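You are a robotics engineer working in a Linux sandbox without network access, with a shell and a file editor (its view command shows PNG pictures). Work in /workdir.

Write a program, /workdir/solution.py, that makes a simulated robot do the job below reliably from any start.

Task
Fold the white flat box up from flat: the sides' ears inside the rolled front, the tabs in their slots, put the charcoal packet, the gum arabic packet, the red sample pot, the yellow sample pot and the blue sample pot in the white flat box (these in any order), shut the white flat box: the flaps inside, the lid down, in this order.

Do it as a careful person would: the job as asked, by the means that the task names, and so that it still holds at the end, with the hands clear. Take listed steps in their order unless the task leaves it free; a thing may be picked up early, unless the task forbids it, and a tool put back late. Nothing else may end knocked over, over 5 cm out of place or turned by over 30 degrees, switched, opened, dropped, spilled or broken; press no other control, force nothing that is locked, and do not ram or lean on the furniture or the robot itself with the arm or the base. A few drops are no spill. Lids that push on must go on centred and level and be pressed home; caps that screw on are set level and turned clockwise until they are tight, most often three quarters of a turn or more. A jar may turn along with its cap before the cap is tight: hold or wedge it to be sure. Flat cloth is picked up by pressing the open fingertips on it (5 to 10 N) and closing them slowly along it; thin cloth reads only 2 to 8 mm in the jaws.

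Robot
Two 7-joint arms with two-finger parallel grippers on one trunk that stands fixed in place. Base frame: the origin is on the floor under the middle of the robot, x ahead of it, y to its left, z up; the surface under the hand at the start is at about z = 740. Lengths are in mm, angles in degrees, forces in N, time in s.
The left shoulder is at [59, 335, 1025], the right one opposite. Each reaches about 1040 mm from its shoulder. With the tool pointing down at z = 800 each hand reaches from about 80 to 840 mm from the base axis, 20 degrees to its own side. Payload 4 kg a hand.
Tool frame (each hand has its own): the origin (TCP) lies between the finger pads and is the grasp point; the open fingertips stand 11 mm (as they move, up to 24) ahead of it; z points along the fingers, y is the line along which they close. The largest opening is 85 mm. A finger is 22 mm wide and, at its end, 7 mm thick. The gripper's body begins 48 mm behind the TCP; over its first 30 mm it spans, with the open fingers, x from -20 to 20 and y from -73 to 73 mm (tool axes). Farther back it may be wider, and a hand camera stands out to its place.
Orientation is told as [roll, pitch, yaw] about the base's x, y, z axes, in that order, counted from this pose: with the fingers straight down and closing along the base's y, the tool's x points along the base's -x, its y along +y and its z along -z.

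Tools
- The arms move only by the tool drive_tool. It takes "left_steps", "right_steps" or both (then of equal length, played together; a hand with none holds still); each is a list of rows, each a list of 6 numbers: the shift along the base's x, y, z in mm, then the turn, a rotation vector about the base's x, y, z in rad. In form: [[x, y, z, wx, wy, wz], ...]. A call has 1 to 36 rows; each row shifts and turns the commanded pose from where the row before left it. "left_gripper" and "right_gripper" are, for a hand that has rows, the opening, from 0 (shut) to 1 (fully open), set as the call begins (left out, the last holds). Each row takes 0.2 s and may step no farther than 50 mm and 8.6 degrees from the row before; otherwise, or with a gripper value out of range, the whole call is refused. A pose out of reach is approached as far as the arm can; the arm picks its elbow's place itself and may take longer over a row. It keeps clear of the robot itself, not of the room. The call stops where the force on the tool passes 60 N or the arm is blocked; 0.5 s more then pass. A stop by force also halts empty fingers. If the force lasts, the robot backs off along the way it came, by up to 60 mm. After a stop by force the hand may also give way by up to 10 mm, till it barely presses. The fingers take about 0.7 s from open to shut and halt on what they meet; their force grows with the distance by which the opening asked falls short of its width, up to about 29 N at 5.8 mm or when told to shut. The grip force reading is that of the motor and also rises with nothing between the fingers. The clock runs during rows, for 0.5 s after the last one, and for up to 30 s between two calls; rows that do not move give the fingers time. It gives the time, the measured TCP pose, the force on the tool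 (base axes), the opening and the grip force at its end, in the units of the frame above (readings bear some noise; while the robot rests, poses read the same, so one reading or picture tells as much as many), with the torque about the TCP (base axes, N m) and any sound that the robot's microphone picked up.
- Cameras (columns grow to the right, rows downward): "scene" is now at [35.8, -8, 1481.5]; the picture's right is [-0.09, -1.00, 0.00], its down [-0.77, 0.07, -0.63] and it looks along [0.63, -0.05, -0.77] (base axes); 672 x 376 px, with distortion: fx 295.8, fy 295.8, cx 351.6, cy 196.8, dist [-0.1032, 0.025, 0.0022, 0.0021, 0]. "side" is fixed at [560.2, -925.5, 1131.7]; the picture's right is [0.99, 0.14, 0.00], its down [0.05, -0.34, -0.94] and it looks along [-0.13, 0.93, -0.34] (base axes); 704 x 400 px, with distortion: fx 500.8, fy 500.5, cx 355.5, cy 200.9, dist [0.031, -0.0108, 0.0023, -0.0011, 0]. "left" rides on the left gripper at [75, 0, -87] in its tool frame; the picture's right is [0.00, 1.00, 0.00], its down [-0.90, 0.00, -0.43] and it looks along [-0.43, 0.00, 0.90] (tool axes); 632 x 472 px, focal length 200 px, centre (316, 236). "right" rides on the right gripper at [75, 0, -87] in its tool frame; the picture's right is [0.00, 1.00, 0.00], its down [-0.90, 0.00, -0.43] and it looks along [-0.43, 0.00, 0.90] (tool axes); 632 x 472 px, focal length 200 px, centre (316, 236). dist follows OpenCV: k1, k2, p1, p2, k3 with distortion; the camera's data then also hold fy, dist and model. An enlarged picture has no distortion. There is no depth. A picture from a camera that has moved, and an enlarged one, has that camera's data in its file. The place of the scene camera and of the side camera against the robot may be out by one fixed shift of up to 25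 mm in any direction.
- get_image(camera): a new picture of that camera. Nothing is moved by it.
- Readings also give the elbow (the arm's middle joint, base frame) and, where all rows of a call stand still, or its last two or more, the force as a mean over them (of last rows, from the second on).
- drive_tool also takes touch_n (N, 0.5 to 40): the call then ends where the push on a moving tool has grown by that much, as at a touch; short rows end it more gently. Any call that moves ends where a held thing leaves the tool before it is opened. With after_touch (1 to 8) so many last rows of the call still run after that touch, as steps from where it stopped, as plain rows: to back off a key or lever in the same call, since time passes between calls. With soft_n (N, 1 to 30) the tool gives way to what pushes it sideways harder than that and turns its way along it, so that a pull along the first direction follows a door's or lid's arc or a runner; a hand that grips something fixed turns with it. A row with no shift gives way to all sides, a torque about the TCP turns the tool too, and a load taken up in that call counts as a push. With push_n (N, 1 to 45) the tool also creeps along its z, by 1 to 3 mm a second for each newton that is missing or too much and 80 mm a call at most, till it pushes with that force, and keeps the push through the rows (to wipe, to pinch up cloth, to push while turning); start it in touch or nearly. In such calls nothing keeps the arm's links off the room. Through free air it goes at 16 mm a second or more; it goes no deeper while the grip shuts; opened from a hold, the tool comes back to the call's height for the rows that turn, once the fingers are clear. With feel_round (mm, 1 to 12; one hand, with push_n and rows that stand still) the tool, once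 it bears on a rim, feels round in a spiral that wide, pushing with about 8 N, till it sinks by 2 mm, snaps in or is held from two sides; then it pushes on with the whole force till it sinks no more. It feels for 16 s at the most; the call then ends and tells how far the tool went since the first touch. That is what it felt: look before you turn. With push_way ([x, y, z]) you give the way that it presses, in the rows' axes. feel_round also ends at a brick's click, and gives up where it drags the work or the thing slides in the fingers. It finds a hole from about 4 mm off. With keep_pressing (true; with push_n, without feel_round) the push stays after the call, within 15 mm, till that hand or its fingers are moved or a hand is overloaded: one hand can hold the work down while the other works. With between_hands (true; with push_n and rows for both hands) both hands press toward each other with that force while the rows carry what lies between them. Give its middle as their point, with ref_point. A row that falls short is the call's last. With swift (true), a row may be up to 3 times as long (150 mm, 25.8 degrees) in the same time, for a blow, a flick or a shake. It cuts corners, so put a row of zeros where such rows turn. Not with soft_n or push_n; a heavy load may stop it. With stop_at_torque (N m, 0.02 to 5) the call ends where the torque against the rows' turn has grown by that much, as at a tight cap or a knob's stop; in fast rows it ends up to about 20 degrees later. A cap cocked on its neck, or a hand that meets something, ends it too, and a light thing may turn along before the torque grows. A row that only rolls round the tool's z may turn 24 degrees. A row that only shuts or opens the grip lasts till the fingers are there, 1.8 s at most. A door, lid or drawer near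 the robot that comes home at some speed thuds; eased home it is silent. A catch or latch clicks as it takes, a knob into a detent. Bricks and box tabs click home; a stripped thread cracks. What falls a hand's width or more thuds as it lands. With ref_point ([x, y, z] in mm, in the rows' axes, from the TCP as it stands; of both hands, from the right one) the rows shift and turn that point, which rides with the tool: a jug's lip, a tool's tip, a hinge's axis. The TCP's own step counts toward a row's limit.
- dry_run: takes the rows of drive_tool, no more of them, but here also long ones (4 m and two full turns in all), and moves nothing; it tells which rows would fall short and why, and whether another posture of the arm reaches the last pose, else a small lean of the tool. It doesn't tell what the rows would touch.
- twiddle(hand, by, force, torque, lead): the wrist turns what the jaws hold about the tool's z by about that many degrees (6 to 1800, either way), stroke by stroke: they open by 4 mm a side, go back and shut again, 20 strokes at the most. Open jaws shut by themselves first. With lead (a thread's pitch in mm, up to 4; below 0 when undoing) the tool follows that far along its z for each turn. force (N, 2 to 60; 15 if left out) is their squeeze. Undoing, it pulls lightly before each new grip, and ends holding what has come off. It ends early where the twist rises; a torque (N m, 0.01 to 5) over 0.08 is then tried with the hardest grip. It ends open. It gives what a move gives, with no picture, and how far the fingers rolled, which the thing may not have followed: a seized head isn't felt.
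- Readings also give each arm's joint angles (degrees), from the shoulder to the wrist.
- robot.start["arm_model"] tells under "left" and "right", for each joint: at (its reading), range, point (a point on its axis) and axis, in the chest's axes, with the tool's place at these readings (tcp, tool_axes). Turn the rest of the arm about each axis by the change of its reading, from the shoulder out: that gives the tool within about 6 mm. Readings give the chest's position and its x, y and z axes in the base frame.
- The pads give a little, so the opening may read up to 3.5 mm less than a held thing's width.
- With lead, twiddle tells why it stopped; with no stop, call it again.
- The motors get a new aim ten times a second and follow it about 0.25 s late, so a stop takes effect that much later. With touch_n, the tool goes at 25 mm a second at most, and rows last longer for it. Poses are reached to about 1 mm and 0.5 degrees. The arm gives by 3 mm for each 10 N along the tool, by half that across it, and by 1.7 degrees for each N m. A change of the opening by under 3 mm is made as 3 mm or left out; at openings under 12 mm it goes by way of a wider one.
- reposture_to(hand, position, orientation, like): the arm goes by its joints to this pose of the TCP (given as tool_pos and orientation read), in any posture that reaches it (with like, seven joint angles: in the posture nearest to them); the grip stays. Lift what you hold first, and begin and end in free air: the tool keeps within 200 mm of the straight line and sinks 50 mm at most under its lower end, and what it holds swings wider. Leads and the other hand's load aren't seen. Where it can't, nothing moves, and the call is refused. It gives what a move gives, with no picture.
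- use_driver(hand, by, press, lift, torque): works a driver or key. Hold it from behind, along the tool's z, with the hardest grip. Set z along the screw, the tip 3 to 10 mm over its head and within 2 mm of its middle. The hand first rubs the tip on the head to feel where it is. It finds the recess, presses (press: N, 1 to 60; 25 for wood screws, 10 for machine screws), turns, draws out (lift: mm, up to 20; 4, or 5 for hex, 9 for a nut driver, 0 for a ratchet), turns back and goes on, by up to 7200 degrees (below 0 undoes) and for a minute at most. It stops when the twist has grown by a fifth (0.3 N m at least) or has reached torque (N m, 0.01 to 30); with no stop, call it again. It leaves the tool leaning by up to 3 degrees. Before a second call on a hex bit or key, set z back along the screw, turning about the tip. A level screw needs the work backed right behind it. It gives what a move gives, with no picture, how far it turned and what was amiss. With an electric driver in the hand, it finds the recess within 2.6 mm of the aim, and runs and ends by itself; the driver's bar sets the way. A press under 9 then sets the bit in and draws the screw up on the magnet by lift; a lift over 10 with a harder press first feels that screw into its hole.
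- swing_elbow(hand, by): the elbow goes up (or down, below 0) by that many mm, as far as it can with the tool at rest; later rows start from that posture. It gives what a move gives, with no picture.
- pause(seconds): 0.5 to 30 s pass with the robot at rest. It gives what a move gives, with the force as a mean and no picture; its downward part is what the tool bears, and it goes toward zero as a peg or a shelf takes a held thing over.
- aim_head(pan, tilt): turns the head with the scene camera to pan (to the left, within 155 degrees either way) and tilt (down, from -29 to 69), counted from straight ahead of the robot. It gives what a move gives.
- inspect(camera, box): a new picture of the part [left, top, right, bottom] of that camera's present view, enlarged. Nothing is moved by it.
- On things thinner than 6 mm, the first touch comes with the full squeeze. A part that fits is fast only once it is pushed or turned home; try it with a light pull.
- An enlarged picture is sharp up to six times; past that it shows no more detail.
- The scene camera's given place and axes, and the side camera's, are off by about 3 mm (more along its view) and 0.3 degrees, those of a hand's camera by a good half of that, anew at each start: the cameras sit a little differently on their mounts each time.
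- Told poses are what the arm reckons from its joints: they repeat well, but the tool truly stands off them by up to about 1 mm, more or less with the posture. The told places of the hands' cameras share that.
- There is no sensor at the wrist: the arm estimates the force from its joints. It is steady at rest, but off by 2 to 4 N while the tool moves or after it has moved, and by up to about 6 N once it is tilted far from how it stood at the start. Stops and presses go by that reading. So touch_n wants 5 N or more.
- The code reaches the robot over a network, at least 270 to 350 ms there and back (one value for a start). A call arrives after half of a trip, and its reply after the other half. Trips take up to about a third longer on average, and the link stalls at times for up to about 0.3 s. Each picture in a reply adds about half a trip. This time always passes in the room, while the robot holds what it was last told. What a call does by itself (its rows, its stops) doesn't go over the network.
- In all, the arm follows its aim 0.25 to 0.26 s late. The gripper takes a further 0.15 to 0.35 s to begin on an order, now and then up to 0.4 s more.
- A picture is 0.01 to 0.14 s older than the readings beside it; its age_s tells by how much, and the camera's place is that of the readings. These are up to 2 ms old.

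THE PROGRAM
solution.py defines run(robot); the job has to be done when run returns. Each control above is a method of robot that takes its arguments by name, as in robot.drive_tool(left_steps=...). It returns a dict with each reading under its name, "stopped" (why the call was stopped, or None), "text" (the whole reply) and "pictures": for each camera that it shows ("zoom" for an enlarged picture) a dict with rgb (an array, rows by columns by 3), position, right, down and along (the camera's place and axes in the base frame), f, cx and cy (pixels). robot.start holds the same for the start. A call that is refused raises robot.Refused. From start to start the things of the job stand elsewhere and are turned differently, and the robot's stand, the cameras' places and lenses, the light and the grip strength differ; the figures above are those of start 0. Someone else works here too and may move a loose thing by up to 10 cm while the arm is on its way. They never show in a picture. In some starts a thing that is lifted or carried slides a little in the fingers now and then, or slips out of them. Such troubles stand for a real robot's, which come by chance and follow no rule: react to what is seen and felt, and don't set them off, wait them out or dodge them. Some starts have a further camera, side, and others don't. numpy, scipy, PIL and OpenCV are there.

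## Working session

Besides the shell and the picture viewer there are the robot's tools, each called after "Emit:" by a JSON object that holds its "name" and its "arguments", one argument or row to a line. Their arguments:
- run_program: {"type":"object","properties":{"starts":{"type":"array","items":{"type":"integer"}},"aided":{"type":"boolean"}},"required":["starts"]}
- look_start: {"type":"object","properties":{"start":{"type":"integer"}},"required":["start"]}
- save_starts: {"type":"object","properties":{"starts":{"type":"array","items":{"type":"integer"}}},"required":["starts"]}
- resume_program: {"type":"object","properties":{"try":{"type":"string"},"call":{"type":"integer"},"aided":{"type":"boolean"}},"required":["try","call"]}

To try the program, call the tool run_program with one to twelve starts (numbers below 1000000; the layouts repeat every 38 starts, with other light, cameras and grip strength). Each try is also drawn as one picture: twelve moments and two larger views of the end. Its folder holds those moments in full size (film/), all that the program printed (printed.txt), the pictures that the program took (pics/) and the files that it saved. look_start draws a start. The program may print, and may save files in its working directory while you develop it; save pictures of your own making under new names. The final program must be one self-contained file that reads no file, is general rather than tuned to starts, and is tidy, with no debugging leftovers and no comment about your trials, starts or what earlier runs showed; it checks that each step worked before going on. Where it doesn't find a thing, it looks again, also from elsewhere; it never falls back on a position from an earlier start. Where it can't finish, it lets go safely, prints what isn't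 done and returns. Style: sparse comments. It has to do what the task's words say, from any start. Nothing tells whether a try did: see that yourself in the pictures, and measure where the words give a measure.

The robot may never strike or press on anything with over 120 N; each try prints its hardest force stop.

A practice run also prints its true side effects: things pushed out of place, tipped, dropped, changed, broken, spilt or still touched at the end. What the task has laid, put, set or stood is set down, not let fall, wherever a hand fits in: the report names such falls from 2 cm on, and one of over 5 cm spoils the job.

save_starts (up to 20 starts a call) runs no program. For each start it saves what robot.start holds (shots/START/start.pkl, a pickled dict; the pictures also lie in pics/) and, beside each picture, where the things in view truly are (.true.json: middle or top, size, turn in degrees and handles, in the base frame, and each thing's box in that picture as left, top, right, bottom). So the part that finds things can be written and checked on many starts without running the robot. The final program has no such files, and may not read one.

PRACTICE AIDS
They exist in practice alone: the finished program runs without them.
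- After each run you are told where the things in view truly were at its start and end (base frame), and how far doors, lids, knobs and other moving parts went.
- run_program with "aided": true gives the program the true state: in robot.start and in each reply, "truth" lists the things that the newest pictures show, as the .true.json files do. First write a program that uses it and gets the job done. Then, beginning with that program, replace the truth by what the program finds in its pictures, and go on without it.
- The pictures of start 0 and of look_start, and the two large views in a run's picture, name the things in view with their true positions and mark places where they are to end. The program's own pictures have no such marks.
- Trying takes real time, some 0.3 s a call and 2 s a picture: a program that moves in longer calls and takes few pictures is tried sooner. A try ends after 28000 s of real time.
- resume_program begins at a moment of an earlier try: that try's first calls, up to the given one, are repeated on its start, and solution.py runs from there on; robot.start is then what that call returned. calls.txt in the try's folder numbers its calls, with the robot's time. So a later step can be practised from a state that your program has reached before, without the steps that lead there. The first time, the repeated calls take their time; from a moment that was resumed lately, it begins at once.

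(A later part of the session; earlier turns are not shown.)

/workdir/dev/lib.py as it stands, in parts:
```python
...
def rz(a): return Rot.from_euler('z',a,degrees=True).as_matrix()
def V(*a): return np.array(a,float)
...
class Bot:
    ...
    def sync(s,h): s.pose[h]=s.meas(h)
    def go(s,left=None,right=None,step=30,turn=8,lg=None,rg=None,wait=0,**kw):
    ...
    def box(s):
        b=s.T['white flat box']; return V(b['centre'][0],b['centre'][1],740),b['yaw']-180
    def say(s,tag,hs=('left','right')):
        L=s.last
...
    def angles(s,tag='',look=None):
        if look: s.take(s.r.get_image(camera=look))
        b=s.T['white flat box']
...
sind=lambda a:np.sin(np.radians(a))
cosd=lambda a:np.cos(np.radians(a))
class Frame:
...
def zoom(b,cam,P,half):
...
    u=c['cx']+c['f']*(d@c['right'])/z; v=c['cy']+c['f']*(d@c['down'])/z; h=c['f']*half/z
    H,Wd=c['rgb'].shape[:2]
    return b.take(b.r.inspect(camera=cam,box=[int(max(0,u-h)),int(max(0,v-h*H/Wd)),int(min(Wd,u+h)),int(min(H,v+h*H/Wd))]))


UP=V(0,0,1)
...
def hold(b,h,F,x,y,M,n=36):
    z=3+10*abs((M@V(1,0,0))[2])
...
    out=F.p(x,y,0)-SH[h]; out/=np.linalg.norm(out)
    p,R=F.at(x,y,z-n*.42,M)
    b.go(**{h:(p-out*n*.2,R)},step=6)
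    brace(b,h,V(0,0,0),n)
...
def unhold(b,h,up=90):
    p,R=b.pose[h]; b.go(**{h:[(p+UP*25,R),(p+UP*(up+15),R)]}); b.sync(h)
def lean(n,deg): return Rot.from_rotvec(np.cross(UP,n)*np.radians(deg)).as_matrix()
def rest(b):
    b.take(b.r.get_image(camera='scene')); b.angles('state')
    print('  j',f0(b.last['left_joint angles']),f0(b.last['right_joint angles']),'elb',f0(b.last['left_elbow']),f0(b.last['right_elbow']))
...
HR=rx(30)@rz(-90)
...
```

Emit:
{"name": "resume_program", "arguments": {
  "try": "runs/021_start36",
  "call": 30,
  "aided": true
}}

```text
start 36: the program ran to its end; ended at 126 s after 24 calls; force stops 0; side effects: set box is still touched; picture: runs/022_start36/film.png
truly, at the start (base frame, mm): white flat box middle [551.0, 45.0, 741.0], turned 176.0 degrees; charcoal packet middle [614.0, -364.0, 757.0], turned -25.0 degrees; white flat box inside top [551.0, 43.0, 743.0], turned 176.0 degrees; gum arabic packet middle [569.0, -459.0, 758.0], turned -25.0 degrees; sample pot middle [644.0, 337.0, 763.0], turned -93.0 degrees; sample pot middle [565.0, 340.0, 763.0], turned -93.0 degrees; sample pot middle [485.0, 344.0, 763.0], turned -93.0 degrees; white flat box inner wall middle [563.0, 204.0, 741.0], turned to -0.0 degrees (shut 90.0, open 0.0); white flat box right front ear middle [445.0, 156.0, 741.0], turned to -0.0 degrees (shut 90.0, open 0.0); white flat box wall top middle [561.0, 176.0, 741.0], turned to -0.0 degrees (shut 90.0, open 0.0); white flat box front wall middle [559.0, 147.0, 741.0], turned to -0.0 degrees (shut 90.0, open 0.0); jar board middle [565.0, 340.0, 744.0], turned -93.0 degrees; white flat box right lid wing middle [433.0, -149.0, 741.0], turned to 0.0 degrees (shut 90.0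, open 0.0); white flat box right back ear middle [430.0, -48.0, 741.0], turned to 0.0 degrees (shut 90.0, open 0.0); white flat box lid middle [537.0, -154.0, 741.0], turned to 0.0 degrees (shut 90.0, open 0.0); white flat box back wall middle [544.0, -57.0, 741.0], turned to -0.0 degrees (shut 90.0, open 0.0)
truly, at the end (base frame, mm): white flat box middle [550.0, 42.0, 741.0], turned 176.0 degrees; charcoal packet middle [614.0, -364.0, 757.0], turned -25.0 degrees; white flat box inside top [550.0, 40.0, 743.0], turned 176.0 degrees; gum arabic packet middle [569.0, -459.0, 758.0], turned -25.0 degrees; sample pot middle [644.0, 337.0, 763.0], turned -93.0 degrees; sample pot middle [565.0, 340.0, 763.0], turned -93.0 degrees; sample pot middle [485.0, 344.0, 763.0], turned -93.0 degrees; white flat box back wall middle [542.0, -60.0, 741.0], turned to 0.2 degrees (shut 90.0, open 0.0); white flat box right side middle [450.0, 50.0, 765.0], turned to 64.2 degrees (shut 90.0, open 0.0); white flat box left side middle [650.0, 34.0, 764.0], turned to 62.5 degrees (shut 90.0, open 0.0); white flat box front wall middle [558.0, 144.0, 741.0], turned to -0.0 degrees (shut 90.0, open 0.0); white flat box left front ear middle [631.0, 116.0, 777.0], turned to 75.6 degrees (shut 90.0, open 0.0); white flat box right front ear middle [482.0, 129.0, 777.0], turned to 74.3 degrees (shut 90.0, open 0.0); white flat box right back ear middle [442.0, -52.0, 764.0], turned to -1.0 degrees (shut 90.0, open 0.0); white flat box left back ear middle [643.0, -67.0, 764.0], turned to -1.1 degrees (shut 90.0, open 0.0); white flat box wall top middle [560.0, 172.0, 743.0], turned to 28.4 degrees (shut 90.0, open 0.0)
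truly, parts that move: white flat box inner wall turns from 90 (shut) to 0 (open) degrees: -0 at the start, -4.7 to 14.9 on the way, -0.5 at the end; white flat box right front ear turns from 90 (shut) to 0 (open) degrees: -0 at the start, -2.4 to 145.8 on the way, 74.3 at the end; white flat box wall top turns from 90 (shut) to 0 (open) degrees: -0 at the start, -0 to 157.8 on the way, 28.4 at the end; white flat box front wall turns from 90 (shut) to 0 (open) degrees: -0 at the start, -0.2 to 0.7 on the way, -0 at the end; white flat box right lid wing turns from 90 (shut) to 0 (open) degrees: 0 at the start, 0 to 0 on the way, 0 at the end; white flat box right back ear turns from 90 (shut) to 0 (open) degrees: 0 at the start, -2.4 to 0.3 on the way, -1 at the end; white flat box lid turns from 90 (shut) to 0 (open) degrees: 0 at the start, -0.4 to 0 on the way, -0.4 at the end; white flat box back wall turns from 90 (shut) to 0 (open) degrees: -0 at the start, -0.5 to 0.4 on the way, 0.2 at the end
state (552 44 741) -4 0 Ffe=76 Nbe=-1 Fbe=-1 Nside=65 Fside=65
  j (43 59 59 70 -50 76 17) (3 45 -25 95 -19 32 82) elb (332 87 1235) (353 -322 1326)
lift 0.3 t 92.8 l: e(0 0 0) F(0 9 3) w61.6 |  (551 43 742) -5 0 Ffe=76 top=31 inner=15 Nside=65 Fside=65 Nfe=74
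   !! hands within 2
fold t 99.2 l: e(1 3 2) F(0 4 3) w60.8 |  (551 43 742) -5 0 Ffe=129 top=92 inner=11 Fbe=-1 Nside=65 Fside=65 Nfe=74
   !! hands within 4
released (551 43 742) -5 0 Ffe=76 top=45 Nbe=-1 Nside=65 Fside=63 Nfe=74
   !! hands within -1
st2 t 114.0 l: e(-0 0 2) F(-1 3 3) w0.0 |  (550 42 741) -4 0 Ffe=97 top=158 Nbe=-1 inner=8 Fbe=-1 Nside=65 Nfe=98
released (550 42 741) -4 0 top=82 Nbe=-1 inner=2 Fbe=-1 Nside=64 Fside=62 Nfe=74
state (550 42 741) -4 0 top=82 Nbe=-1 inner=2 Fbe=-1 Nside=64 Fside=62 Nfe=74
  j (46 51 59 90 -47 66 27) (3 54 -27 96 -17 22 85) elb (296 97 1284) (398 -321 1275)
edge t 122.2 l: e(0 0 0) F(1 4 11) w85.5 |  (550 42 741) -4 0 Ffe=76 top=25 Nbe=-1 Fbe=-1 Nside=64 Nfe=74
lift t 126.1 l: e(0 0 0) F(0 4 -3) w84.8 |  (550 42 741) -4 0 Ffe=76 top=28 Nbe=-1 Fbe=-1 Nside=64 Fside=62 Nfe=74
   !! hands within -15
ABORTED
```

```bash
cd /workdir; ls; ls dev; cat dev/lib.py
```

```text
dev
geo.py
m0.png
m1.png
pics
runs
shots
solution.py
start0
t.png
e1.py
e10.py
e11.py
e12.py
e13.py
e14.py
e15.py
e16.py
e2.py
e3.py
e4.py
e5.py
e6.py
e7.py
e8.py
e9.py
lib.py
mk.sh
mont.py
u.py
import numpy as np, json, re
from scipy.spatial.transform import Rotation as Rot
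R0=np.diag([-1.,1,-1])
def rpy(o): return Rot.from_euler('xyz',o,degrees=True).as_matrix()@R0
def to_rpy(R): return Rot.from_matrix(R@R0.T).as_euler('xyz',degrees=True)
def rx(a): return Rot.from_euler('x',a,degrees=True).as_matrix()
def ry(a): return Rot.from_euler('y',a,degrees=True).as_matrix()
def rz(a): return Rot.from_euler('z',a,degrees=True).as_matrix()
def V(*a): return np.array(a,float)
def f0(v): return '('+' '.join('%.0f'%x for x in v)+')'
def f1(v): return np.round(np.array(v,float),1).tolist()
SHORT=lambda k:k.replace('right ','N').replace('left ','F').replace('front ear','fe').replace('back ear','be').replace('lid wing','wing').replace(' wall','').replace('wall ','').replace('lid flap','flap')
BALLS=np.array([(0,0,8,16),(0,0,-20,22)]+[(0,y,z,20) for y in (-48,-24,0,24,48) for z in (-50,-75)]+[(0,0,z,46) for z in range(-120,-330,-35)]+[(80,0,-98,27),(45,0,-110,20)],float)
def gap(a,b):
    A=a[0]+BALLS[:,:3]@a[1].T; B=b[0]+BALLS[:,:3]@b[1].T
    return (np.linalg.norm(A[:,None]-B,axis=2)-BALLS[:,3]-BALLS[:,3:]).min()
def delta(a,b): return np.r_[b[0]-a[0],Rot.from_matrix(b[1]@a[1].T).as_rotvec()]
class Bot:
    def __init__(s,robot):
        s.r=robot; s.last=robot.start; s.pose={}; s.T={}; s.cams={}; s.calls=0
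        if 'left_tool_pos' not in s.last: s.last=robot.pause(seconds=0.5)
        s.take(s.last); s.sync('left'); s.sync('right')
    def take(s,r):
        if 'left_tool_pos' in r: s.last=r
        for t in r.get('truth') or []:
            s.T[t['name'].replace('white flat box ','')]=t
        s.fresh=[t['name'].replace('white flat box ','') for t in r.get('truth') or []]
        return r
    def cam(s,c):
        if c not in s.cams: s.cams[c]={k:np.array(v) for k,v in (s.r.start.get('pictures',{}).get(c) or s.take(s.r.get_image(camera=c))['pictures'][c]).items()}
        return s.cams[c]
    def meas(s,h): return np.array(s.last[h+'_tool_pos'],float),rpy(s.last[h+'_orientation'])
    def sync(s,h): s.pose[h]=s.meas(h)
    def go(s,left=None,right=None,step=30,turn=8,lg=None,rg=None,wait=0,**kw):
        ways={h:[s.pose[h]]+(w if isinstance(w,list) else [w]) for h,w in (('left',left),('right',right)) if w is not None}
        path={h:[] for h in ways}
        for i in range(1,max(map(len,ways.values()))):
            legs={h:(w[min(i-1,len(w)-1)],w[min(i,len(w)-1)]) for h,w in ways.items()}
            d={h:delta(*l) for h,l in legs.items()}
            n=max(int(np.ceil(max(np.linalg.norm(v[:3])/step,np.degrees(np.linalg.norm(v[3:]))/turn,1)-1e-6)) for v in d.values())
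            for h,((p,R),_) in legs.items():
                path[h]+=[(p+d[h][:3]*k/n,Rot.from_rotvec(d[h][3:]*k/n).as_matrix()@R) for k in range(1,n+1)]
        for h in path: path[h]+=path[h][-1:]*wait
        N=len(next(iter(path.values())))
        worst=min(gap(*[path[h][i] if h in path else s.pose[h] for h in ('left','right')]) for i in range(N))
        if worst<5: print('   !! hands within %.0f'%worst)
        if worst<-15: raise SystemExit
        if lg is not None: kw['left_gripper']=lg
        if rg is not None: kw['right_gripper']=rg
        a=0
        while a<N:
            for h in path:
                P=[s.pose[h]]+path[h][a:a+36]
                kw[h+'_steps']=[np.round(delta(u,v),5).tolist() for u,v in zip(P,P[1:])]
                s.pose[h]=P[-1]
            r=s.take(s.r.drive_tool(**kw)); s.calls+=1
            for l in r['text'].split('\n'):
                if any(k in l for k in ('reach','clear','sound','hear','click')): print('   !',l[:170])
            for h in path:
                if r['stopped'] or 'push_n' in kw or np.linalg.norm(s.meas(h)[0]-s.pose[h][0])>14: s.sync(h)
            if not r['stopped']: a+=36
            elif 'left the tool' in r['stopped']: a+=int(re.search(r'row (\d+)',r['stopped']).group(1))-1; print('   (left tool)')
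            else: print('   stopped:',r['stopped'][:90]); raise SystemExit
        return r
    def box(s):
        b=s.T['white flat box']; return V(b['centre'][0],b['centre'][1],740),b['yaw']-180
    def say(s,tag,hs=('left','right')):
        L=s.last
        print(tag,'t',L['clock'],*[f"{h[0]}: e{f0(s.meas(h)[0]-s.pose[h][0])} F{f0(L[h+'_contact_force'])} w{L[h+'_grip_width']}" for h in hs],end=' | '); s.angles()
    def angles(s,tag='',look=None):
        if look: s.take(s.r.get_image(camera=look))
        b=s.T['white flat box']
        print(tag,f0(b['centre']),'%.0f'%(b['yaw']%360-180),b['tilt'],' '.join('%s=%.0f'%(SHORT(k),t['now']) for k,t in s.T.items() if 'now' in t and k in s.fresh and abs(t['now'])>0.9))
def tip(p,R,ahead=23.8,off=(0,0)):
    return np.array(p,float)-R@V(off[0],off[1],ahead),R
sind=lambda a:np.sin(np.radians(a))
cosd=lambda a:np.cos(np.radians(a))
class Frame:
    def __init__(s,o,yaw): s.o=np.array(o,float); s.yaw=yaw; s.B=rz(yaw)
    def p(s,x,y,z): return s.o+s.B@V(x,y,z)
    def at(s,x,y,z,M=np.eye(3),w=0,side=0):
        R=s.B@M@R0
        return s.p(x,y,z)-R@V(0,side*w/2,ahead(w)),R
    def of(s,pose,w=0,side=0):
        p,R=pose
        return s.B.T@(p+R@V(0,side*w/2,ahead(w))-s.o)
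def ahead(w): return np.sqrt(57.15**2-(w/2-5.6)**2)-33.2
def zoom(b,cam,P,half):
    c=b.cam(cam); d=np.array(P)-c['position']; z=d@c['along']
    u=c['cx']+c['f']*(d@c['right'])/z; v=c['cy']+c['f']*(d@c['down'])/z; h=c['f']*half/z
    H,Wd=c['rgb'].shape[:2]
    return b.take(b.r.inspect(camera=cam,box=[int(max(0,u-h)),int(max(0,v-h*H/Wd)),int(min(Wd,u+h)),int(min(H,v+h*H/Wd))]))


UP=V(0,0,1)
def spin(b,h,deg):
    p,R=b.pose[h]; n=int(np.ceil(abs(deg)/22)); ax=-R[:,2]
    w=ax*np.radians(deg)/n
    b.take(b.r.drive_tool(**{h+'_steps':[[0,0,0,*w]]*n}))
    b.pose[h]=(p,Rot.from_rotvec(w*n).as_matrix()@R)

SH={'left':V(59,335,740),'right':V(59,-335,740)}
def hold(b,h,F,x,y,M,n=36):
    z=3+10*abs((M@V(1,0,0))[2])
    b.go(**{h:[F.at(x,y,85,M),F.at(x,y,z+4,M)],h[0]+'g':0}); b.sync(h)
    out=F.p(x,y,0)-SH[h]; out/=np.linalg.norm(out)
    p,R=F.at(x,y,z-n*.42,M)
    b.go(**{h:(p-out*n*.2,R)},step=6)
    brace(b,h,V(0,0,0),n)
def brace(b,h,d,n=36):
    p,R=b.pose[h]
    b.go(**{h:(p+d,R)},wait=2,push_n=n,push_way=[0,0,-1],keep_pressing=True)
def unhold(b,h,up=90):
    p,R=b.pose[h]; b.go(**{h:[(p+UP*25,R),(p+UP*(up+15),R)]}); b.sync(h)
def lean(n,deg): return Rot.from_rotvec(np.cross(UP,n)*np.radians(deg)).as_matrix()
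def rest(b):
    b.take(b.r.get_image(camera='scene')); b.angles('state')
    print('  j',f0(b.last['left_joint angles']),f0(b.last['right_joint angles']),'elb',f0(b.last['left_elbow']),f0(b.last['right_elbow']))
def fold(b,h,F,H,n,L,yaw,to=138,force=14,r=38,w=85,top=.64):
    H=V(*H,0); n=V(*n,0); M=lean(n,5.5)@rz(yaw)
    side=np.sign((M@R0)[:,1]@n)
    at=lambda r,z,w=w:F.at(*(H+n*r+UP*z),M,w,side)
    b.go(**{h:[at(L+10,85),at(L+9,8)],h[0]+'g':w/85}); b.sync(h)
    way=(-F.B@n).tolist()
    b.go(**{h:at(L+6,-1.5)},step=5)
    b.go(**{h:at(L-7,-1.5)},step=4.5,wait=2,push_n=force,push_way=way)
    p,R=b.pose[h]
    off=(F.of(b.pose[h],w,side)-H)@n-L
    H=H+n*off
    b.go(**{h:[(p+F.B@(-n*(L-np.sqrt(L*L-k*k))+UP*(k+2)),R) for k in np.arange(0,L*top,2.2)]},push_n=force,push_way=way); b.say('lift %.1f'%off,[h])
    p,R=b.pose[h]
    b.go(**{h:(p+F.B@n*24,R)},step=12); b.sync(h)
    way=[at(L+8,2),at(L-5,2)]+[at(L*cosd(a)-7,L*sind(a)-5) for a in (15,25,35,45)]
    way+=[at(L*cosd(60)-5,L*sind(60)-10),at(L*cosd(75)-3,r)]
    arc=lambda a:at(r*cosd(a)+1.4*sind(a)-3*sind(a),1.4+r*sind(a)-1.4*cosd(a)+2.5*cosd(a))
    way+=[arc(a) for a in np.linspace(90,to,int((to-90)/15)+2)]
    b.go(**{h:way},step=10,wait=1); b.say('fold',[h])
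    b.go(**{h:[arc(a) for a in np.arange(to-20,85,-25)]+[at(12,r+8),at(16,L+35)]},step=20); b.angles('released')
def ear(b,h,F,sx,sy,M,to=150,z=27,hinge=100,start=140):
    A=(M@R0)[:2,:2]*V(11,np.interp(0,[0,1],[14,14]))
    def at(a,gap=0,z=z):
        d=V(-sx*sind(a),sy*cosd(a)); n=V(sx*cosd(a),sy*sind(a))
        q=V(sx*np.interp(a,[45,100],[89,hinge]),sy*73.2)+38*d+(np.abs(n@A).sum()+1.4+gap)*n
        return F.at(*q,z,M)
    b.go(**{h:[F.at(sx*start,sy*111,90,M),F.at(sx*start,sy*111,z,M)],h[0]+'g':0})
    b.go(**{h:[at(a) for a in list(range(0,91,15))+list(np.linspace(105,to,4))]},step=20); b.say('ear',[h])
    b.go(**{h:[at(a,2) for a in (to-25,105,80)]+[at(65,6),at(65,6,85)]},step=25); b.angles('released')

HR=rx(30)@rz(-90)
def stage2(b,F):
    M=rz(180); r=40
    arc=lambda a,d=0:F.at(0,128.5+r*cosd(a)+(8+d)*sind(a),2.5+r*sind(a)-1.4*cosd(a),M)
    b.go(left=[F.at(0,190,90,M),F.at(0,200,26,M)],lg=0)
    b.go(left=[F.at(0,165,28,M)]+[arc(a) for a in (80,100,120,140,155,168)],step=14,wait=1); b.say('st2',['left'])
    b.go(left=[arc(140,3),arc(110,3),arc(75,5),F.at(0,160,80,M)],step=20); b.angles('released')
def first(b):
    F=Frame(*b.box())
    b.go(left=F.at(-100,150,150,rz(100)),right=F.at(0,-48,120,HR),lg=1,rg=0)
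    spin(b,'left',170)
    hold(b,'right',F,0,-48,HR)
    brace(b,'right',F.B@V(-5,0,0))
    fold(b,'left',F,(-89,28),(-1,0),51.3,-90,w=60)
    F=Frame(*b.box())
    brace(b,'right',F.B@V(10,0,0))
    fold(b,'left',F,(89,28),(1,0),51.3,-90,w=60)
    brace(b,'right',F.B@V(-5,0,0))
    F=Frame(*b.box())
    b.go(left=F.at(100,140,100,rz(180)),lg=0)
    ear(b,'left',F,-1,1,rz(180))
    ear(b,'left',F,1,1,rz(180))
    unhold(b,'right',80)
def second(b):
    F=Frame(*b.box())
    b.go(left=F.at(70,220,100,rz(180)),lg=1)
    hold(b,'right',F,-12,100,HR)
    fold(b,'left',F,(70,129),(0,1),54,180,to=108,w=60,force=11.5,top=.72)
    unhold(b,'right',80)
    F=Frame(*b.box())
    hold(b,'right',F,0,-40,HR)
    stage2(b,F)
```

```bash
cd /workdir; cat dev/e16.py; cat dev/mk.sh; cat dev/mont.py; cat runs/022_start36/calls.txt | tail -50; ls runs; nproc; free -g
```

```text
def run(robot):
    b=Bot(robot)
    rest(b); second(b)
    rest(b)
    F=Frame(*b.box())
    h='left'; L=54; H=V(0,76.5,0); n=V(0,1,0); force=13
    def at(r,z,lam=5.5,w=85):
        M=lean(n,lam)@rz(180)
        return F.at(*(H+n*r+UP*z),M,w,-1)
    b.go(left=[at(L+12,85),at(L+10,8)],lg=1); b.sync(h)
    way=(-F.B@n).tolist()
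    b.go(left=at(L+6,-1.5),step=5)
    b.go(left=at(L-7,-1.5),step=4.5,wait=2,push_n=force,push_way=way); b.say('edge',[h])
    p,R=b.pose[h]
    b.go(**{h:[(p+F.B@(-n*(L-np.sqrt(L*L-k*k))+UP*(k+2)),R) for k in np.arange(0,L*.6,2.2)]},push_n=force,push_way=way); b.say('lift',[h])
    p,R=b.pose[h]
    b.go(**{h:(p+F.B@n*26,R)},step=12); b.sync(h); b.angles('rest')
    zoom(b,'side',F.p(0,80,30),130)
    b.go(left=[at(L+8,3,15),at(L-6,3,15)]+[at(L*cosd(a)-8,L*sind(a)-6,l) for a,l in ((15,15),(25,17),(35,20),(45,25))],step=10); b.say('45',[h])
    arc=lambda a,r,l,w=85:at(r*cosd(a)+1.4*sind(a)-3*sind(a),1.4+r*sind(a)-1.4*cosd(a),l,w)
    b.go(left=[arc(60,43,32)],step=10); b.say('60',[h])
    b.go(left=[arc(75,40,40)],step=10); b.say('75',[h])
    b.go(left=[arc(90,38,45)],step=10); b.say('90',[h])
    zoom(b,'side',F.p(0,80,30),130)
    for w,l,r in ((55,40,37),(45,25,33),(35,10,29),(20,0,25),(12,0,23)):
        b.go(left=arc(90,r,l,w),lg=w/85,step=6,turn=4,wait=1); b.say('w%d'%w,[h])
        if w in (45,20): zoom(b,'side',F.p(0,80,30),130)
    r=b.go(left=b.pose[h],lg=0,wait=4); b.say('shut',[h])
    zoom(b,'side',F.p(0,80,30),130); rest(b)
#!/bin/bash
cd /workdir
(cat dev/lib.py dev/$1; echo "
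_run=run
def run(robot):
    try: _run(robot)
    except SystemExit: print('ABORTED')") > solution.py
import sys,glob
from PIL import Image, ImageDraw
def mont(files,cols=2,w=672,out='/workdir/t.png'):
    ims=[Image.open(f).convert('RGB') for f in files]
    ims=[i.resize((w,int(i.height*w/i.width)),Image.LANCZOS) for i in ims]
    h=max(i.height for i in ims); rows=(len(ims)+cols-1)//cols
    M=Image.new('RGB',(w*min(cols,len(ims)),h*rows))
    for k,(i,f) in enumerate(zip(ims,files)):
        ImageDraw.Draw(i).text((3,3),f.split('/')[-1],fill=(255,255,0)); M.paste(i,((k%cols)*w,(k//cols)*h))
    M.save(out)
if __name__=='__main__':
    run=sys.argv[1]; cols=int(sys.argv[2]) if len(sys.argv)>2 else 2; w=int(sys.argv[3]) if len(sys.argv)>3 else 600
    d=sorted(glob.glob('/workdir/runs/*'))[-1] if run=='last' else sorted(glob.glob(f'/workdir/runs/{run}*'))[-1]
    fs=[f for f in sorted(glob.glob(d+'/pics/*.png')) if '/000_' not in f]
    if len(sys.argv)>4: fs=eval('fs['+sys.argv[4]+']') if ':' in sys.argv[4] else [fs[int(i)] for i in sys.argv[4].split(',')]
    print(d,len(fs)); mont(fs,cols,w)
5 11.3 s drive_tool
6 12.7 s drive_tool
7 15.9 s drive_tool
8 17.3 s drive_tool
9 19.1 s drive_tool
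10 23.0 s drive_tool
11 24.5 s drive_tool
12 29.1 s drive_tool
13 31.9 s drive_tool
14 33.3 s drive_tool
15 36.2 s drive_tool
16 37.5 s drive_tool
17 39.3 s drive_tool
18 43.1 s drive_tool
19 44.4 s drive_tool
20 49.0 s drive_tool
21 51.0 s drive_tool
22 52.5 s drive_tool
23 55.7 s drive_tool
24 59.1 s drive_tool
25 62.3 s drive_tool
26 64.5 s drive_tool
27 67.3 s drive_tool
28 70.7 s drive_tool
29 72.9 s drive_tool
30 74.5 s drive_tool
31 74.8 s get_image
32 77.4 s drive_tool
33 80.1 s drive_tool
34 81.7 s drive_tool
35 83.1 s drive_tool
36 85.1 s drive_tool
37 86.5 s drive_tool
38 88.4 s drive_tool
39 92.8 s drive_tool
40 94.8 s drive_tool
41 99.2 s drive_tool
42 101.0 s drive_tool
43 102.7 s drive_tool
44 105.1 s drive_tool
45 106.8 s drive_tool
46 108.2 s drive_tool
47 110.6 s drive_tool
48 114.0 s drive_tool
49 116.6 s drive_tool
50 116.9 s get_image
51 119.0 s drive_tool
52 120.4 s drive_tool
53 122.2 s drive_tool
54 126.1 s drive_tool
003_start0
004_start0
005_start0
006_start0
007_start0
008_start0
009_start0
010_start2
011_start2
012_start2
013_start2
014_start2
015_start15
015_start2
016_start15
017_start15
017_start2
017_start36
018_start36
019_start36
020_start36
021_start36
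022_start36
2
               total        used        free      shared  buff/cache   available
Mem:               3           0           3           0           0           3
Swap:              0           0           0
```

```bash
cd /workdir; cat runs/022_start36/printed.txt; ls runs/022_start36 runs/022_start36/film runs/022_start36/pics; cat geo.py | head -30
```

```text
state (552 44 741) -4 0 Ffe=76 Nbe=-1 Fbe=-1 Nside=65 Fside=65
  j (43 59 59 70 -50 76 17) (3 45 -25 95 -19 32 82) elb (332 87 1235) (353 -322 1326)
lift 0.3 t 92.8 l: e(0 0 0) F(0 9 3) w61.6 |  (551 43 742) -5 0 Ffe=76 top=31 inner=15 Nside=65 Fside=65 Nfe=74
   !! hands within 2
fold t 99.2 l: e(1 3 2) F(0 4 3) w60.8 |  (551 43 742) -5 0 Ffe=129 top=92 inner=11 Fbe=-1 Nside=65 Fside=65 Nfe=74
   !! hands within 4
released (551 43 742) -5 0 Ffe=76 top=45 Nbe=-1 Nside=65 Fside=63 Nfe=74
   !! hands within -1
st2 t 114.0 l: e(-0 0 2) F(-1 3 3) w0.0 |  (550 42 741) -4 0 Ffe=97 top=158 Nbe=-1 inner=8 Fbe=-1 Nside=65 Nfe=98
released (550 42 741) -4 0 top=82 Nbe=-1 inner=2 Fbe=-1 Nside=64 Fside=62 Nfe=74
state (550 42 741) -4 0 top=82 Nbe=-1 inner=2 Fbe=-1 Nside=64 Fside=62 Nfe=74
  j (46 51 59 90 -47 66 27) (3 54 -27 96 -17 22 85) elb (296 97 1284) (398 -321 1275)
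edge t 122.2 l: e(0 0 0) F(1 4 11) w85.5 |  (550 42 741) -4 0 Ffe=76 top=25 Nbe=-1 Fbe=-1 Nside=64 Nfe=74
lift t 126.1 l: e(0 0 0) F(0 4 -3) w84.8 |  (550 42 741) -4 0 Ffe=76 top=28 Nbe=-1 Fbe=-1 Nside=64 Fside=62 Nfe=74
   !! hands within -15
ABORTED
runs/022_start36:
calls.txt
film
film.png
pics
printed.txt
solution.py

runs/022_start36/film:
00_0s.png
01_13s.png
02_24s.png
03_37s.png
04_49s.png
05_62s.png
06_73s.png
07_80s.png
08_93s.png
09_105s.png
10_117s.png
11_126s.png

runs/022_start36/pics:
044_scene.json
044_scene.png
069_scene.json
069_scene.png
import json,numpy as np,collections
A=collections.defaultdict(lambda:collections.defaultdict(list))
boards={}
for s in range(38):
    T={}
    for c in ['scene','left','right','side']:
        try: d=json.load(open(f'shots/{s}/pics/000_{c}.true.json'))
        except: continue
        for t in d['things']: T[t['name']]=t
    b=T['white flat box']
    far=[t for k,t in T.items() if k.endswith('lid flap') or k.endswith(' lid')]
    yaw=np.radians(b['yaw']-180)
    if far:
        t=far[-1]; v=np.array(b['centre'][:2])-np.array(t['centre'][:2]); yaw=np.arctan2(v[1],v[0])-np.pi/2
    R=np.array([[np.cos(yaw),np.sin(yaw),0],[-np.sin(yaw),np.cos(yaw),0],[0,0,1]])
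    for k,t in T.items():
        if 'board' in k: boards[k]=t['size']
        if 'box' not in k: continue
        for f in ('centre','pivot','top'):
            if f in t: A[k][f].append(R@(np.array(t[f])-b['centre']))
        if 'handles' in t: A[k]['handle'].append(R@(np.array(t['handles'][0])-b['centre']))
        if 'now' in t: A[k]['now'].append([t['now']])
for k in A:
    print(k,len(A[k]['centre']),{f:np.round(np.mean(v,0),1).tolist() for f,v in A[k].items() if v})
print(boards)
```

View /workdir/start0/pics/000_scene.png

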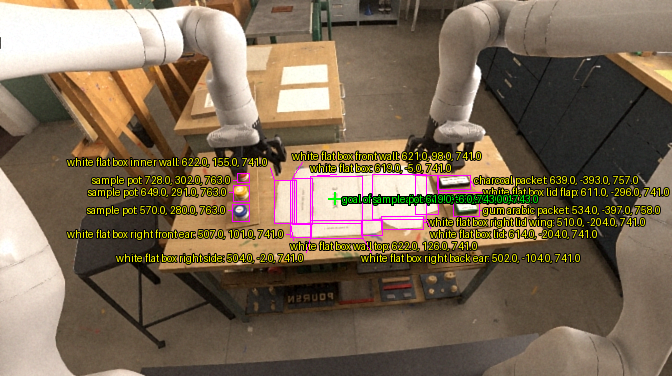

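```bash
cd /workdir; cat > dev/e17.py <<'EOF'
def run(robot):
    b=Bot(robot)
    rest(b)
    F=Frame(*b.box())
    h='left'; L=54; H=V(0,76.5,0); n=V(0,1,0); force=13
    def at(r,z,lam=5.5,w=85):
        M=lean(n,lam)@rz(180)
        return F.at(*(H+n*r+UP*z),M,w,-1)
    b.go(left=at(L+30,95,10),lg=1,wait=2)
    unhold(b,'right',10); hold(b,'right',F,0,-58,HR)
    b.go(left=[at(L+24,40,8),at(L+14,8)]); b.sync(h); b.say('down',[h])
    way=(-F.B@n).tolist()
    b.go(left=at(L+6,-1.5),step=5)
    b.go(left=at(L-7,-1.5),step=4.5,wait=2,push_n=force,push_way=way); b.say('edge',[h])
    zoom(b,'side',F.p(0,80,30),130)
    p,R=b.pose[h]
    b.go(**{h:[(p+F.B@(-n*(L-np.sqrt(L*L-k*k))+UP*(k+2)),R) for k in np.arange(0,L*.6,2.2)]},push_n=force,push_way=way); b.say('lift',[h])
    zoom(b,'side',F.p(0,80,30),130)
    p,R=b.pose[h]
    b.go(**{h:(p+F.B@n*26,R)},step=12); b.sync(h); b.angles('rest')
    b.go(left=[at(L+8,3,15),at(L-6,3,15)]+[at(L*cosd(a)-8,L*sind(a)-6,l) for a,l in ((15,15),(25,17),(35,20),(45,25))],step=10); b.say('45',[h])
    arc=lambda a,r,l,w=85:at(r*cosd(a)+1.4*sind(a)-3*sind(a),1.4+r*sind(a)-1.4*cosd(a),l,w)
    b.go(left=[arc(60,43,32)],step=10); b.say('60',[h])
    b.go(left=[arc(75,40,40)],step=10); b.say('75',[h])
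    b.go(left=[arc(90,38,45)],step=10); b.say('90',[h])
    zoom(b,'side',F.p(0,80,30),130)
    for w,l,r in ((55,40,37),(45,25,33),(35,10,29),(20,0,25),(12,0,23)):
        b.go(left=arc(90,r,l,w),lg=w/85,step=6,turn=4,wait=1); b.say('w%d'%w,[h])
        if w in (45,20): zoom(b,'side',F.p(0,80,30),130)
    r=b.go(left=b.pose[h],lg=0,wait=4); b.say('shut',[h])
    zoom(b,'side',F.p(0,80,30),130); rest(b)
EOF
dev/mk.sh e17.py
```

```text
(no output)
```

Emit:
{"name": "resume_program", "arguments": {
  "try": "runs/022_start36",
  "call": 49,
  "aided": true
}}

```text
start 36: the program ran to its end; ended at 153 s after 25 calls; force stops 1, the hardest at 67 N; side effects: set box is still touched; set box roll is still touched; set box inner is still touched; picture: runs/023_start36/film.png
truly, at the start (base frame, mm): white flat box middle [551.0, 45.0, 741.0], turned 176.0 degrees; charcoal packet middle [614.0, -364.0, 757.0], turned -25.0 degrees; white flat box inside top [551.0, 43.0, 743.0], turned 176.0 degrees; gum arabic packet middle [569.0, -459.0, 758.0], turned -25.0 degrees; sample pot middle [644.0, 337.0, 763.0], turned -93.0 degrees; sample pot middle [565.0, 340.0, 763.0], turned -93.0 degrees; sample pot middle [485.0, 344.0, 763.0], turned -93.0 degrees; white flat box inner wall middle [563.0, 204.0, 741.0], turned to -0.0 degrees (shut 90.0, open 0.0); white flat box right front ear middle [445.0, 156.0, 741.0], turned to -0.0 degrees (shut 90.0, open 0.0); white flat box wall top middle [561.0, 176.0, 741.0], turned to -0.0 degrees (shut 90.0, open 0.0); white flat box front wall middle [559.0, 147.0, 741.0], turned to -0.0 degrees (shut 90.0, open 0.0); jar board middle [565.0, 340.0, 744.0], turned -93.0 degrees; white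 flat box right lid wing middle [433.0, -149.0, 741.0], turned to 0.0 degrees (shut 90.0, open 0.0); white flat box right back ear middle [430.0, -48.0, 741.0], turned to 0.0 degrees (shut 90.0, open 0.0); white flat box lid middle [537.0, -154.0, 741.0], turned to 0.0 degrees (shut 90.0, open 0.0); white flat box back wall middle [544.0, -57.0, 741.0], turned to -0.0 degrees (shut 90.0, open 0.0)
truly, at the end (base frame, mm): white flat box middle [550.0, 40.0, 741.0], turned 176.0 degrees; charcoal packet middle [614.0, -364.0, 757.0], turned -25.0 degrees; white flat box inside top [549.0, 38.0, 743.0], turned 176.0 degrees; gum arabic packet middle [569.0, -459.0, 758.0], turned -25.0 degrees; sample pot middle [644.0, 337.0, 763.0], turned -93.0 degrees; sample pot middle [565.0, 340.0, 763.0], turned -93.0 degrees; sample pot middle [485.0, 344.0, 763.0], turned -93.0 degrees; white flat box inner wall middle [553.0, 81.0, 797.0], turned to -0.2 degrees (shut 90.0, open 0.0); white flat box wall top middle [555.0, 109.0, 793.0], turned to 78.1 degrees (shut 90.0, open 0.0); white flat box back wall middle [542.0, -62.0, 742.0], turned to 0.2 degrees (shut 90.0, open 0.0); white flat box front wall middle [555.0, 115.0, 767.0], turned to 94.3 degrees (shut 90.0, open 0.0); white flat box left front ear middle [626.0, 87.0, 770.0], turned to 134.4 degrees (shut 90.0, open 0.0); white flat box right front ear middle [482.0, 99.0, 770.0], turned to 133.3 degrees (shut 90.0, open 0.0); white flat box right back ear middle [449.0, -54.0, 767.0], turned to -1.0 degrees (shut 90.0, open 0.0); white flat box left back ear middle [635.0, -68.0, 767.0], turned to -1.0 degrees (shut 90.0, open 0.0); white flat box right side middle [457.0, 47.0, 767.0], turned to 81.4 degrees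 (shut 90.0, open 0.0)
truly, parts that move: white flat box inner wall turns from 90 (shut) to 0 (open) degrees: -0 at the start, -1.2 to 14.9 on the way, -0.2 at the end; white flat box right front ear turns from 90 (shut) to 0 (open) degrees: -0 at the start, -0 to 136 on the way, 133.3 at the end; white flat box wall top turns from 90 (shut) to 0 (open) degrees: -0 at the start, -0 to 157.8 on the way, 78.1 at the end; white flat box front wall turns from 90 (shut) to 0 (open) degrees: -0 at the start, -0.1 to 96.5 on the way, 94.3 at the end; white flat box right lid wing turns from 90 (shut) to 0 (open) degrees: 0 at the start, 0 to 0 on the way, 0 at the end; white flat box right back ear turns from 90 (shut) to 0 (open) degrees: 0 at the start, -1 to 0 on the way, -1 at the end; white flat box lid turns from 90 (shut) to 0 (open) degrees: 0 at the start, 0 to 0 on the way, 0 at the end; white flat box back wall turns from 90 (shut) to 0 (open) degrees: -0 at the start, -0.5 to 1.3 on the way, 0.2 at the end
state (550 42 741) -4 0 inner=2 top=82 Nbe=-1 Nside=64 Fbe=-1 Fside=62 Nfe=74
  j (46 51 59 90 -47 66 27) (3 54 -27 96 -17 22 85) elb (296 97 1284) (398 -321 1275)
down t 126.7 l: e(0 0 0) F(1 1 0) w85.3 |  (549 41 741) -4 0 inner=2 top=82 Nbe=-1 Nside=64 Fbe=-1 Nfe=74 Ffe=76
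edge t 130.1 l: e(0 0 0) F(2 13 4) w85.5 |  (549 41 741) -4 0 inner=2 top=95 Nbe=-1 Nside=64 Fbe=-1 Nfe=74 Ffe=76
lift t 134.9 l: e(0 0 0) F(1 11 4) w85.5 |  (549 40 741) -4 0 inner=1 top=90 Nbe=-1 Nside=64 Fbe=-1 front=39 Nfe=75 Ffe=76
rest (549 40 741) -4 0 inner=1 top=83 Nbe=-1 Nside=64 Fbe=-1 front=16 Nfe=74 Ffe=76
45 t 140.0 l: e(1 1 -0) F(1 4 1) w85.3 |  (549 40 743) -4 1 back=1 inner=1 top=83 Nbe=-1 Nside=64 Fbe=-1 front=44 Nfe=74 Ffe=76
60 t 141.3 l: e(1 1 -0) F(2 4 -0) w85.3 |  (549 40 741) -4 0 top=76 Nbe=-1 Nside=64 Fbe=-1 front=59 Nfe=82 Ffe=83
75 t 142.5 l: e(1 1 1) F(3 6 2) w85.3 |  (549 40 741) -4 0 top=70 Nbe=-1 Nside=64 Fbe=-1 front=74 Nfe=95 Ffe=95
90 t 143.5 l: e(2 2 1) F(2 5 3) w85.3 |  (549 40 741) -4 0 top=62 Nbe=-1 Nside=65 Fbe=-1 front=86 Nfe=109 Ffe=110
w55 t 145.6 l: e(1 0 1) F(2 3 4) w55.6 |  (549 40 741) -4 0 top=63 Nbe=-1 Nside=68 Fbe=-1 front=90 Nfe=116 Ffe=116
   (left tool)
w45 t 149.0 l: e(0 -2 6) F(-0 0 14) w44.4 |  (549 40 741) -4 0 inner=3 top=70 Nbe=-1 Nside=78 Fbe=-1 front=96 Nfe=134 Ffe=136
w35 t 151.3 l: e(0 0 0) F(-6 1 36) w37.9 |  (549 40 741) -4 0 inner=8 top=69 Nbe=-1 Nside=80 Fbe=-1 front=96 Nfe=136 Ffe=138
   stopped: stopped in row 4 (left hand): the force on the tool passed its limit at 67 N (the readings
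ABORTED
```

```bash
cd /workdir; python3 dev/mont.py last 2 700 1:
```

```text
/workdir/runs/023_start36 5
```

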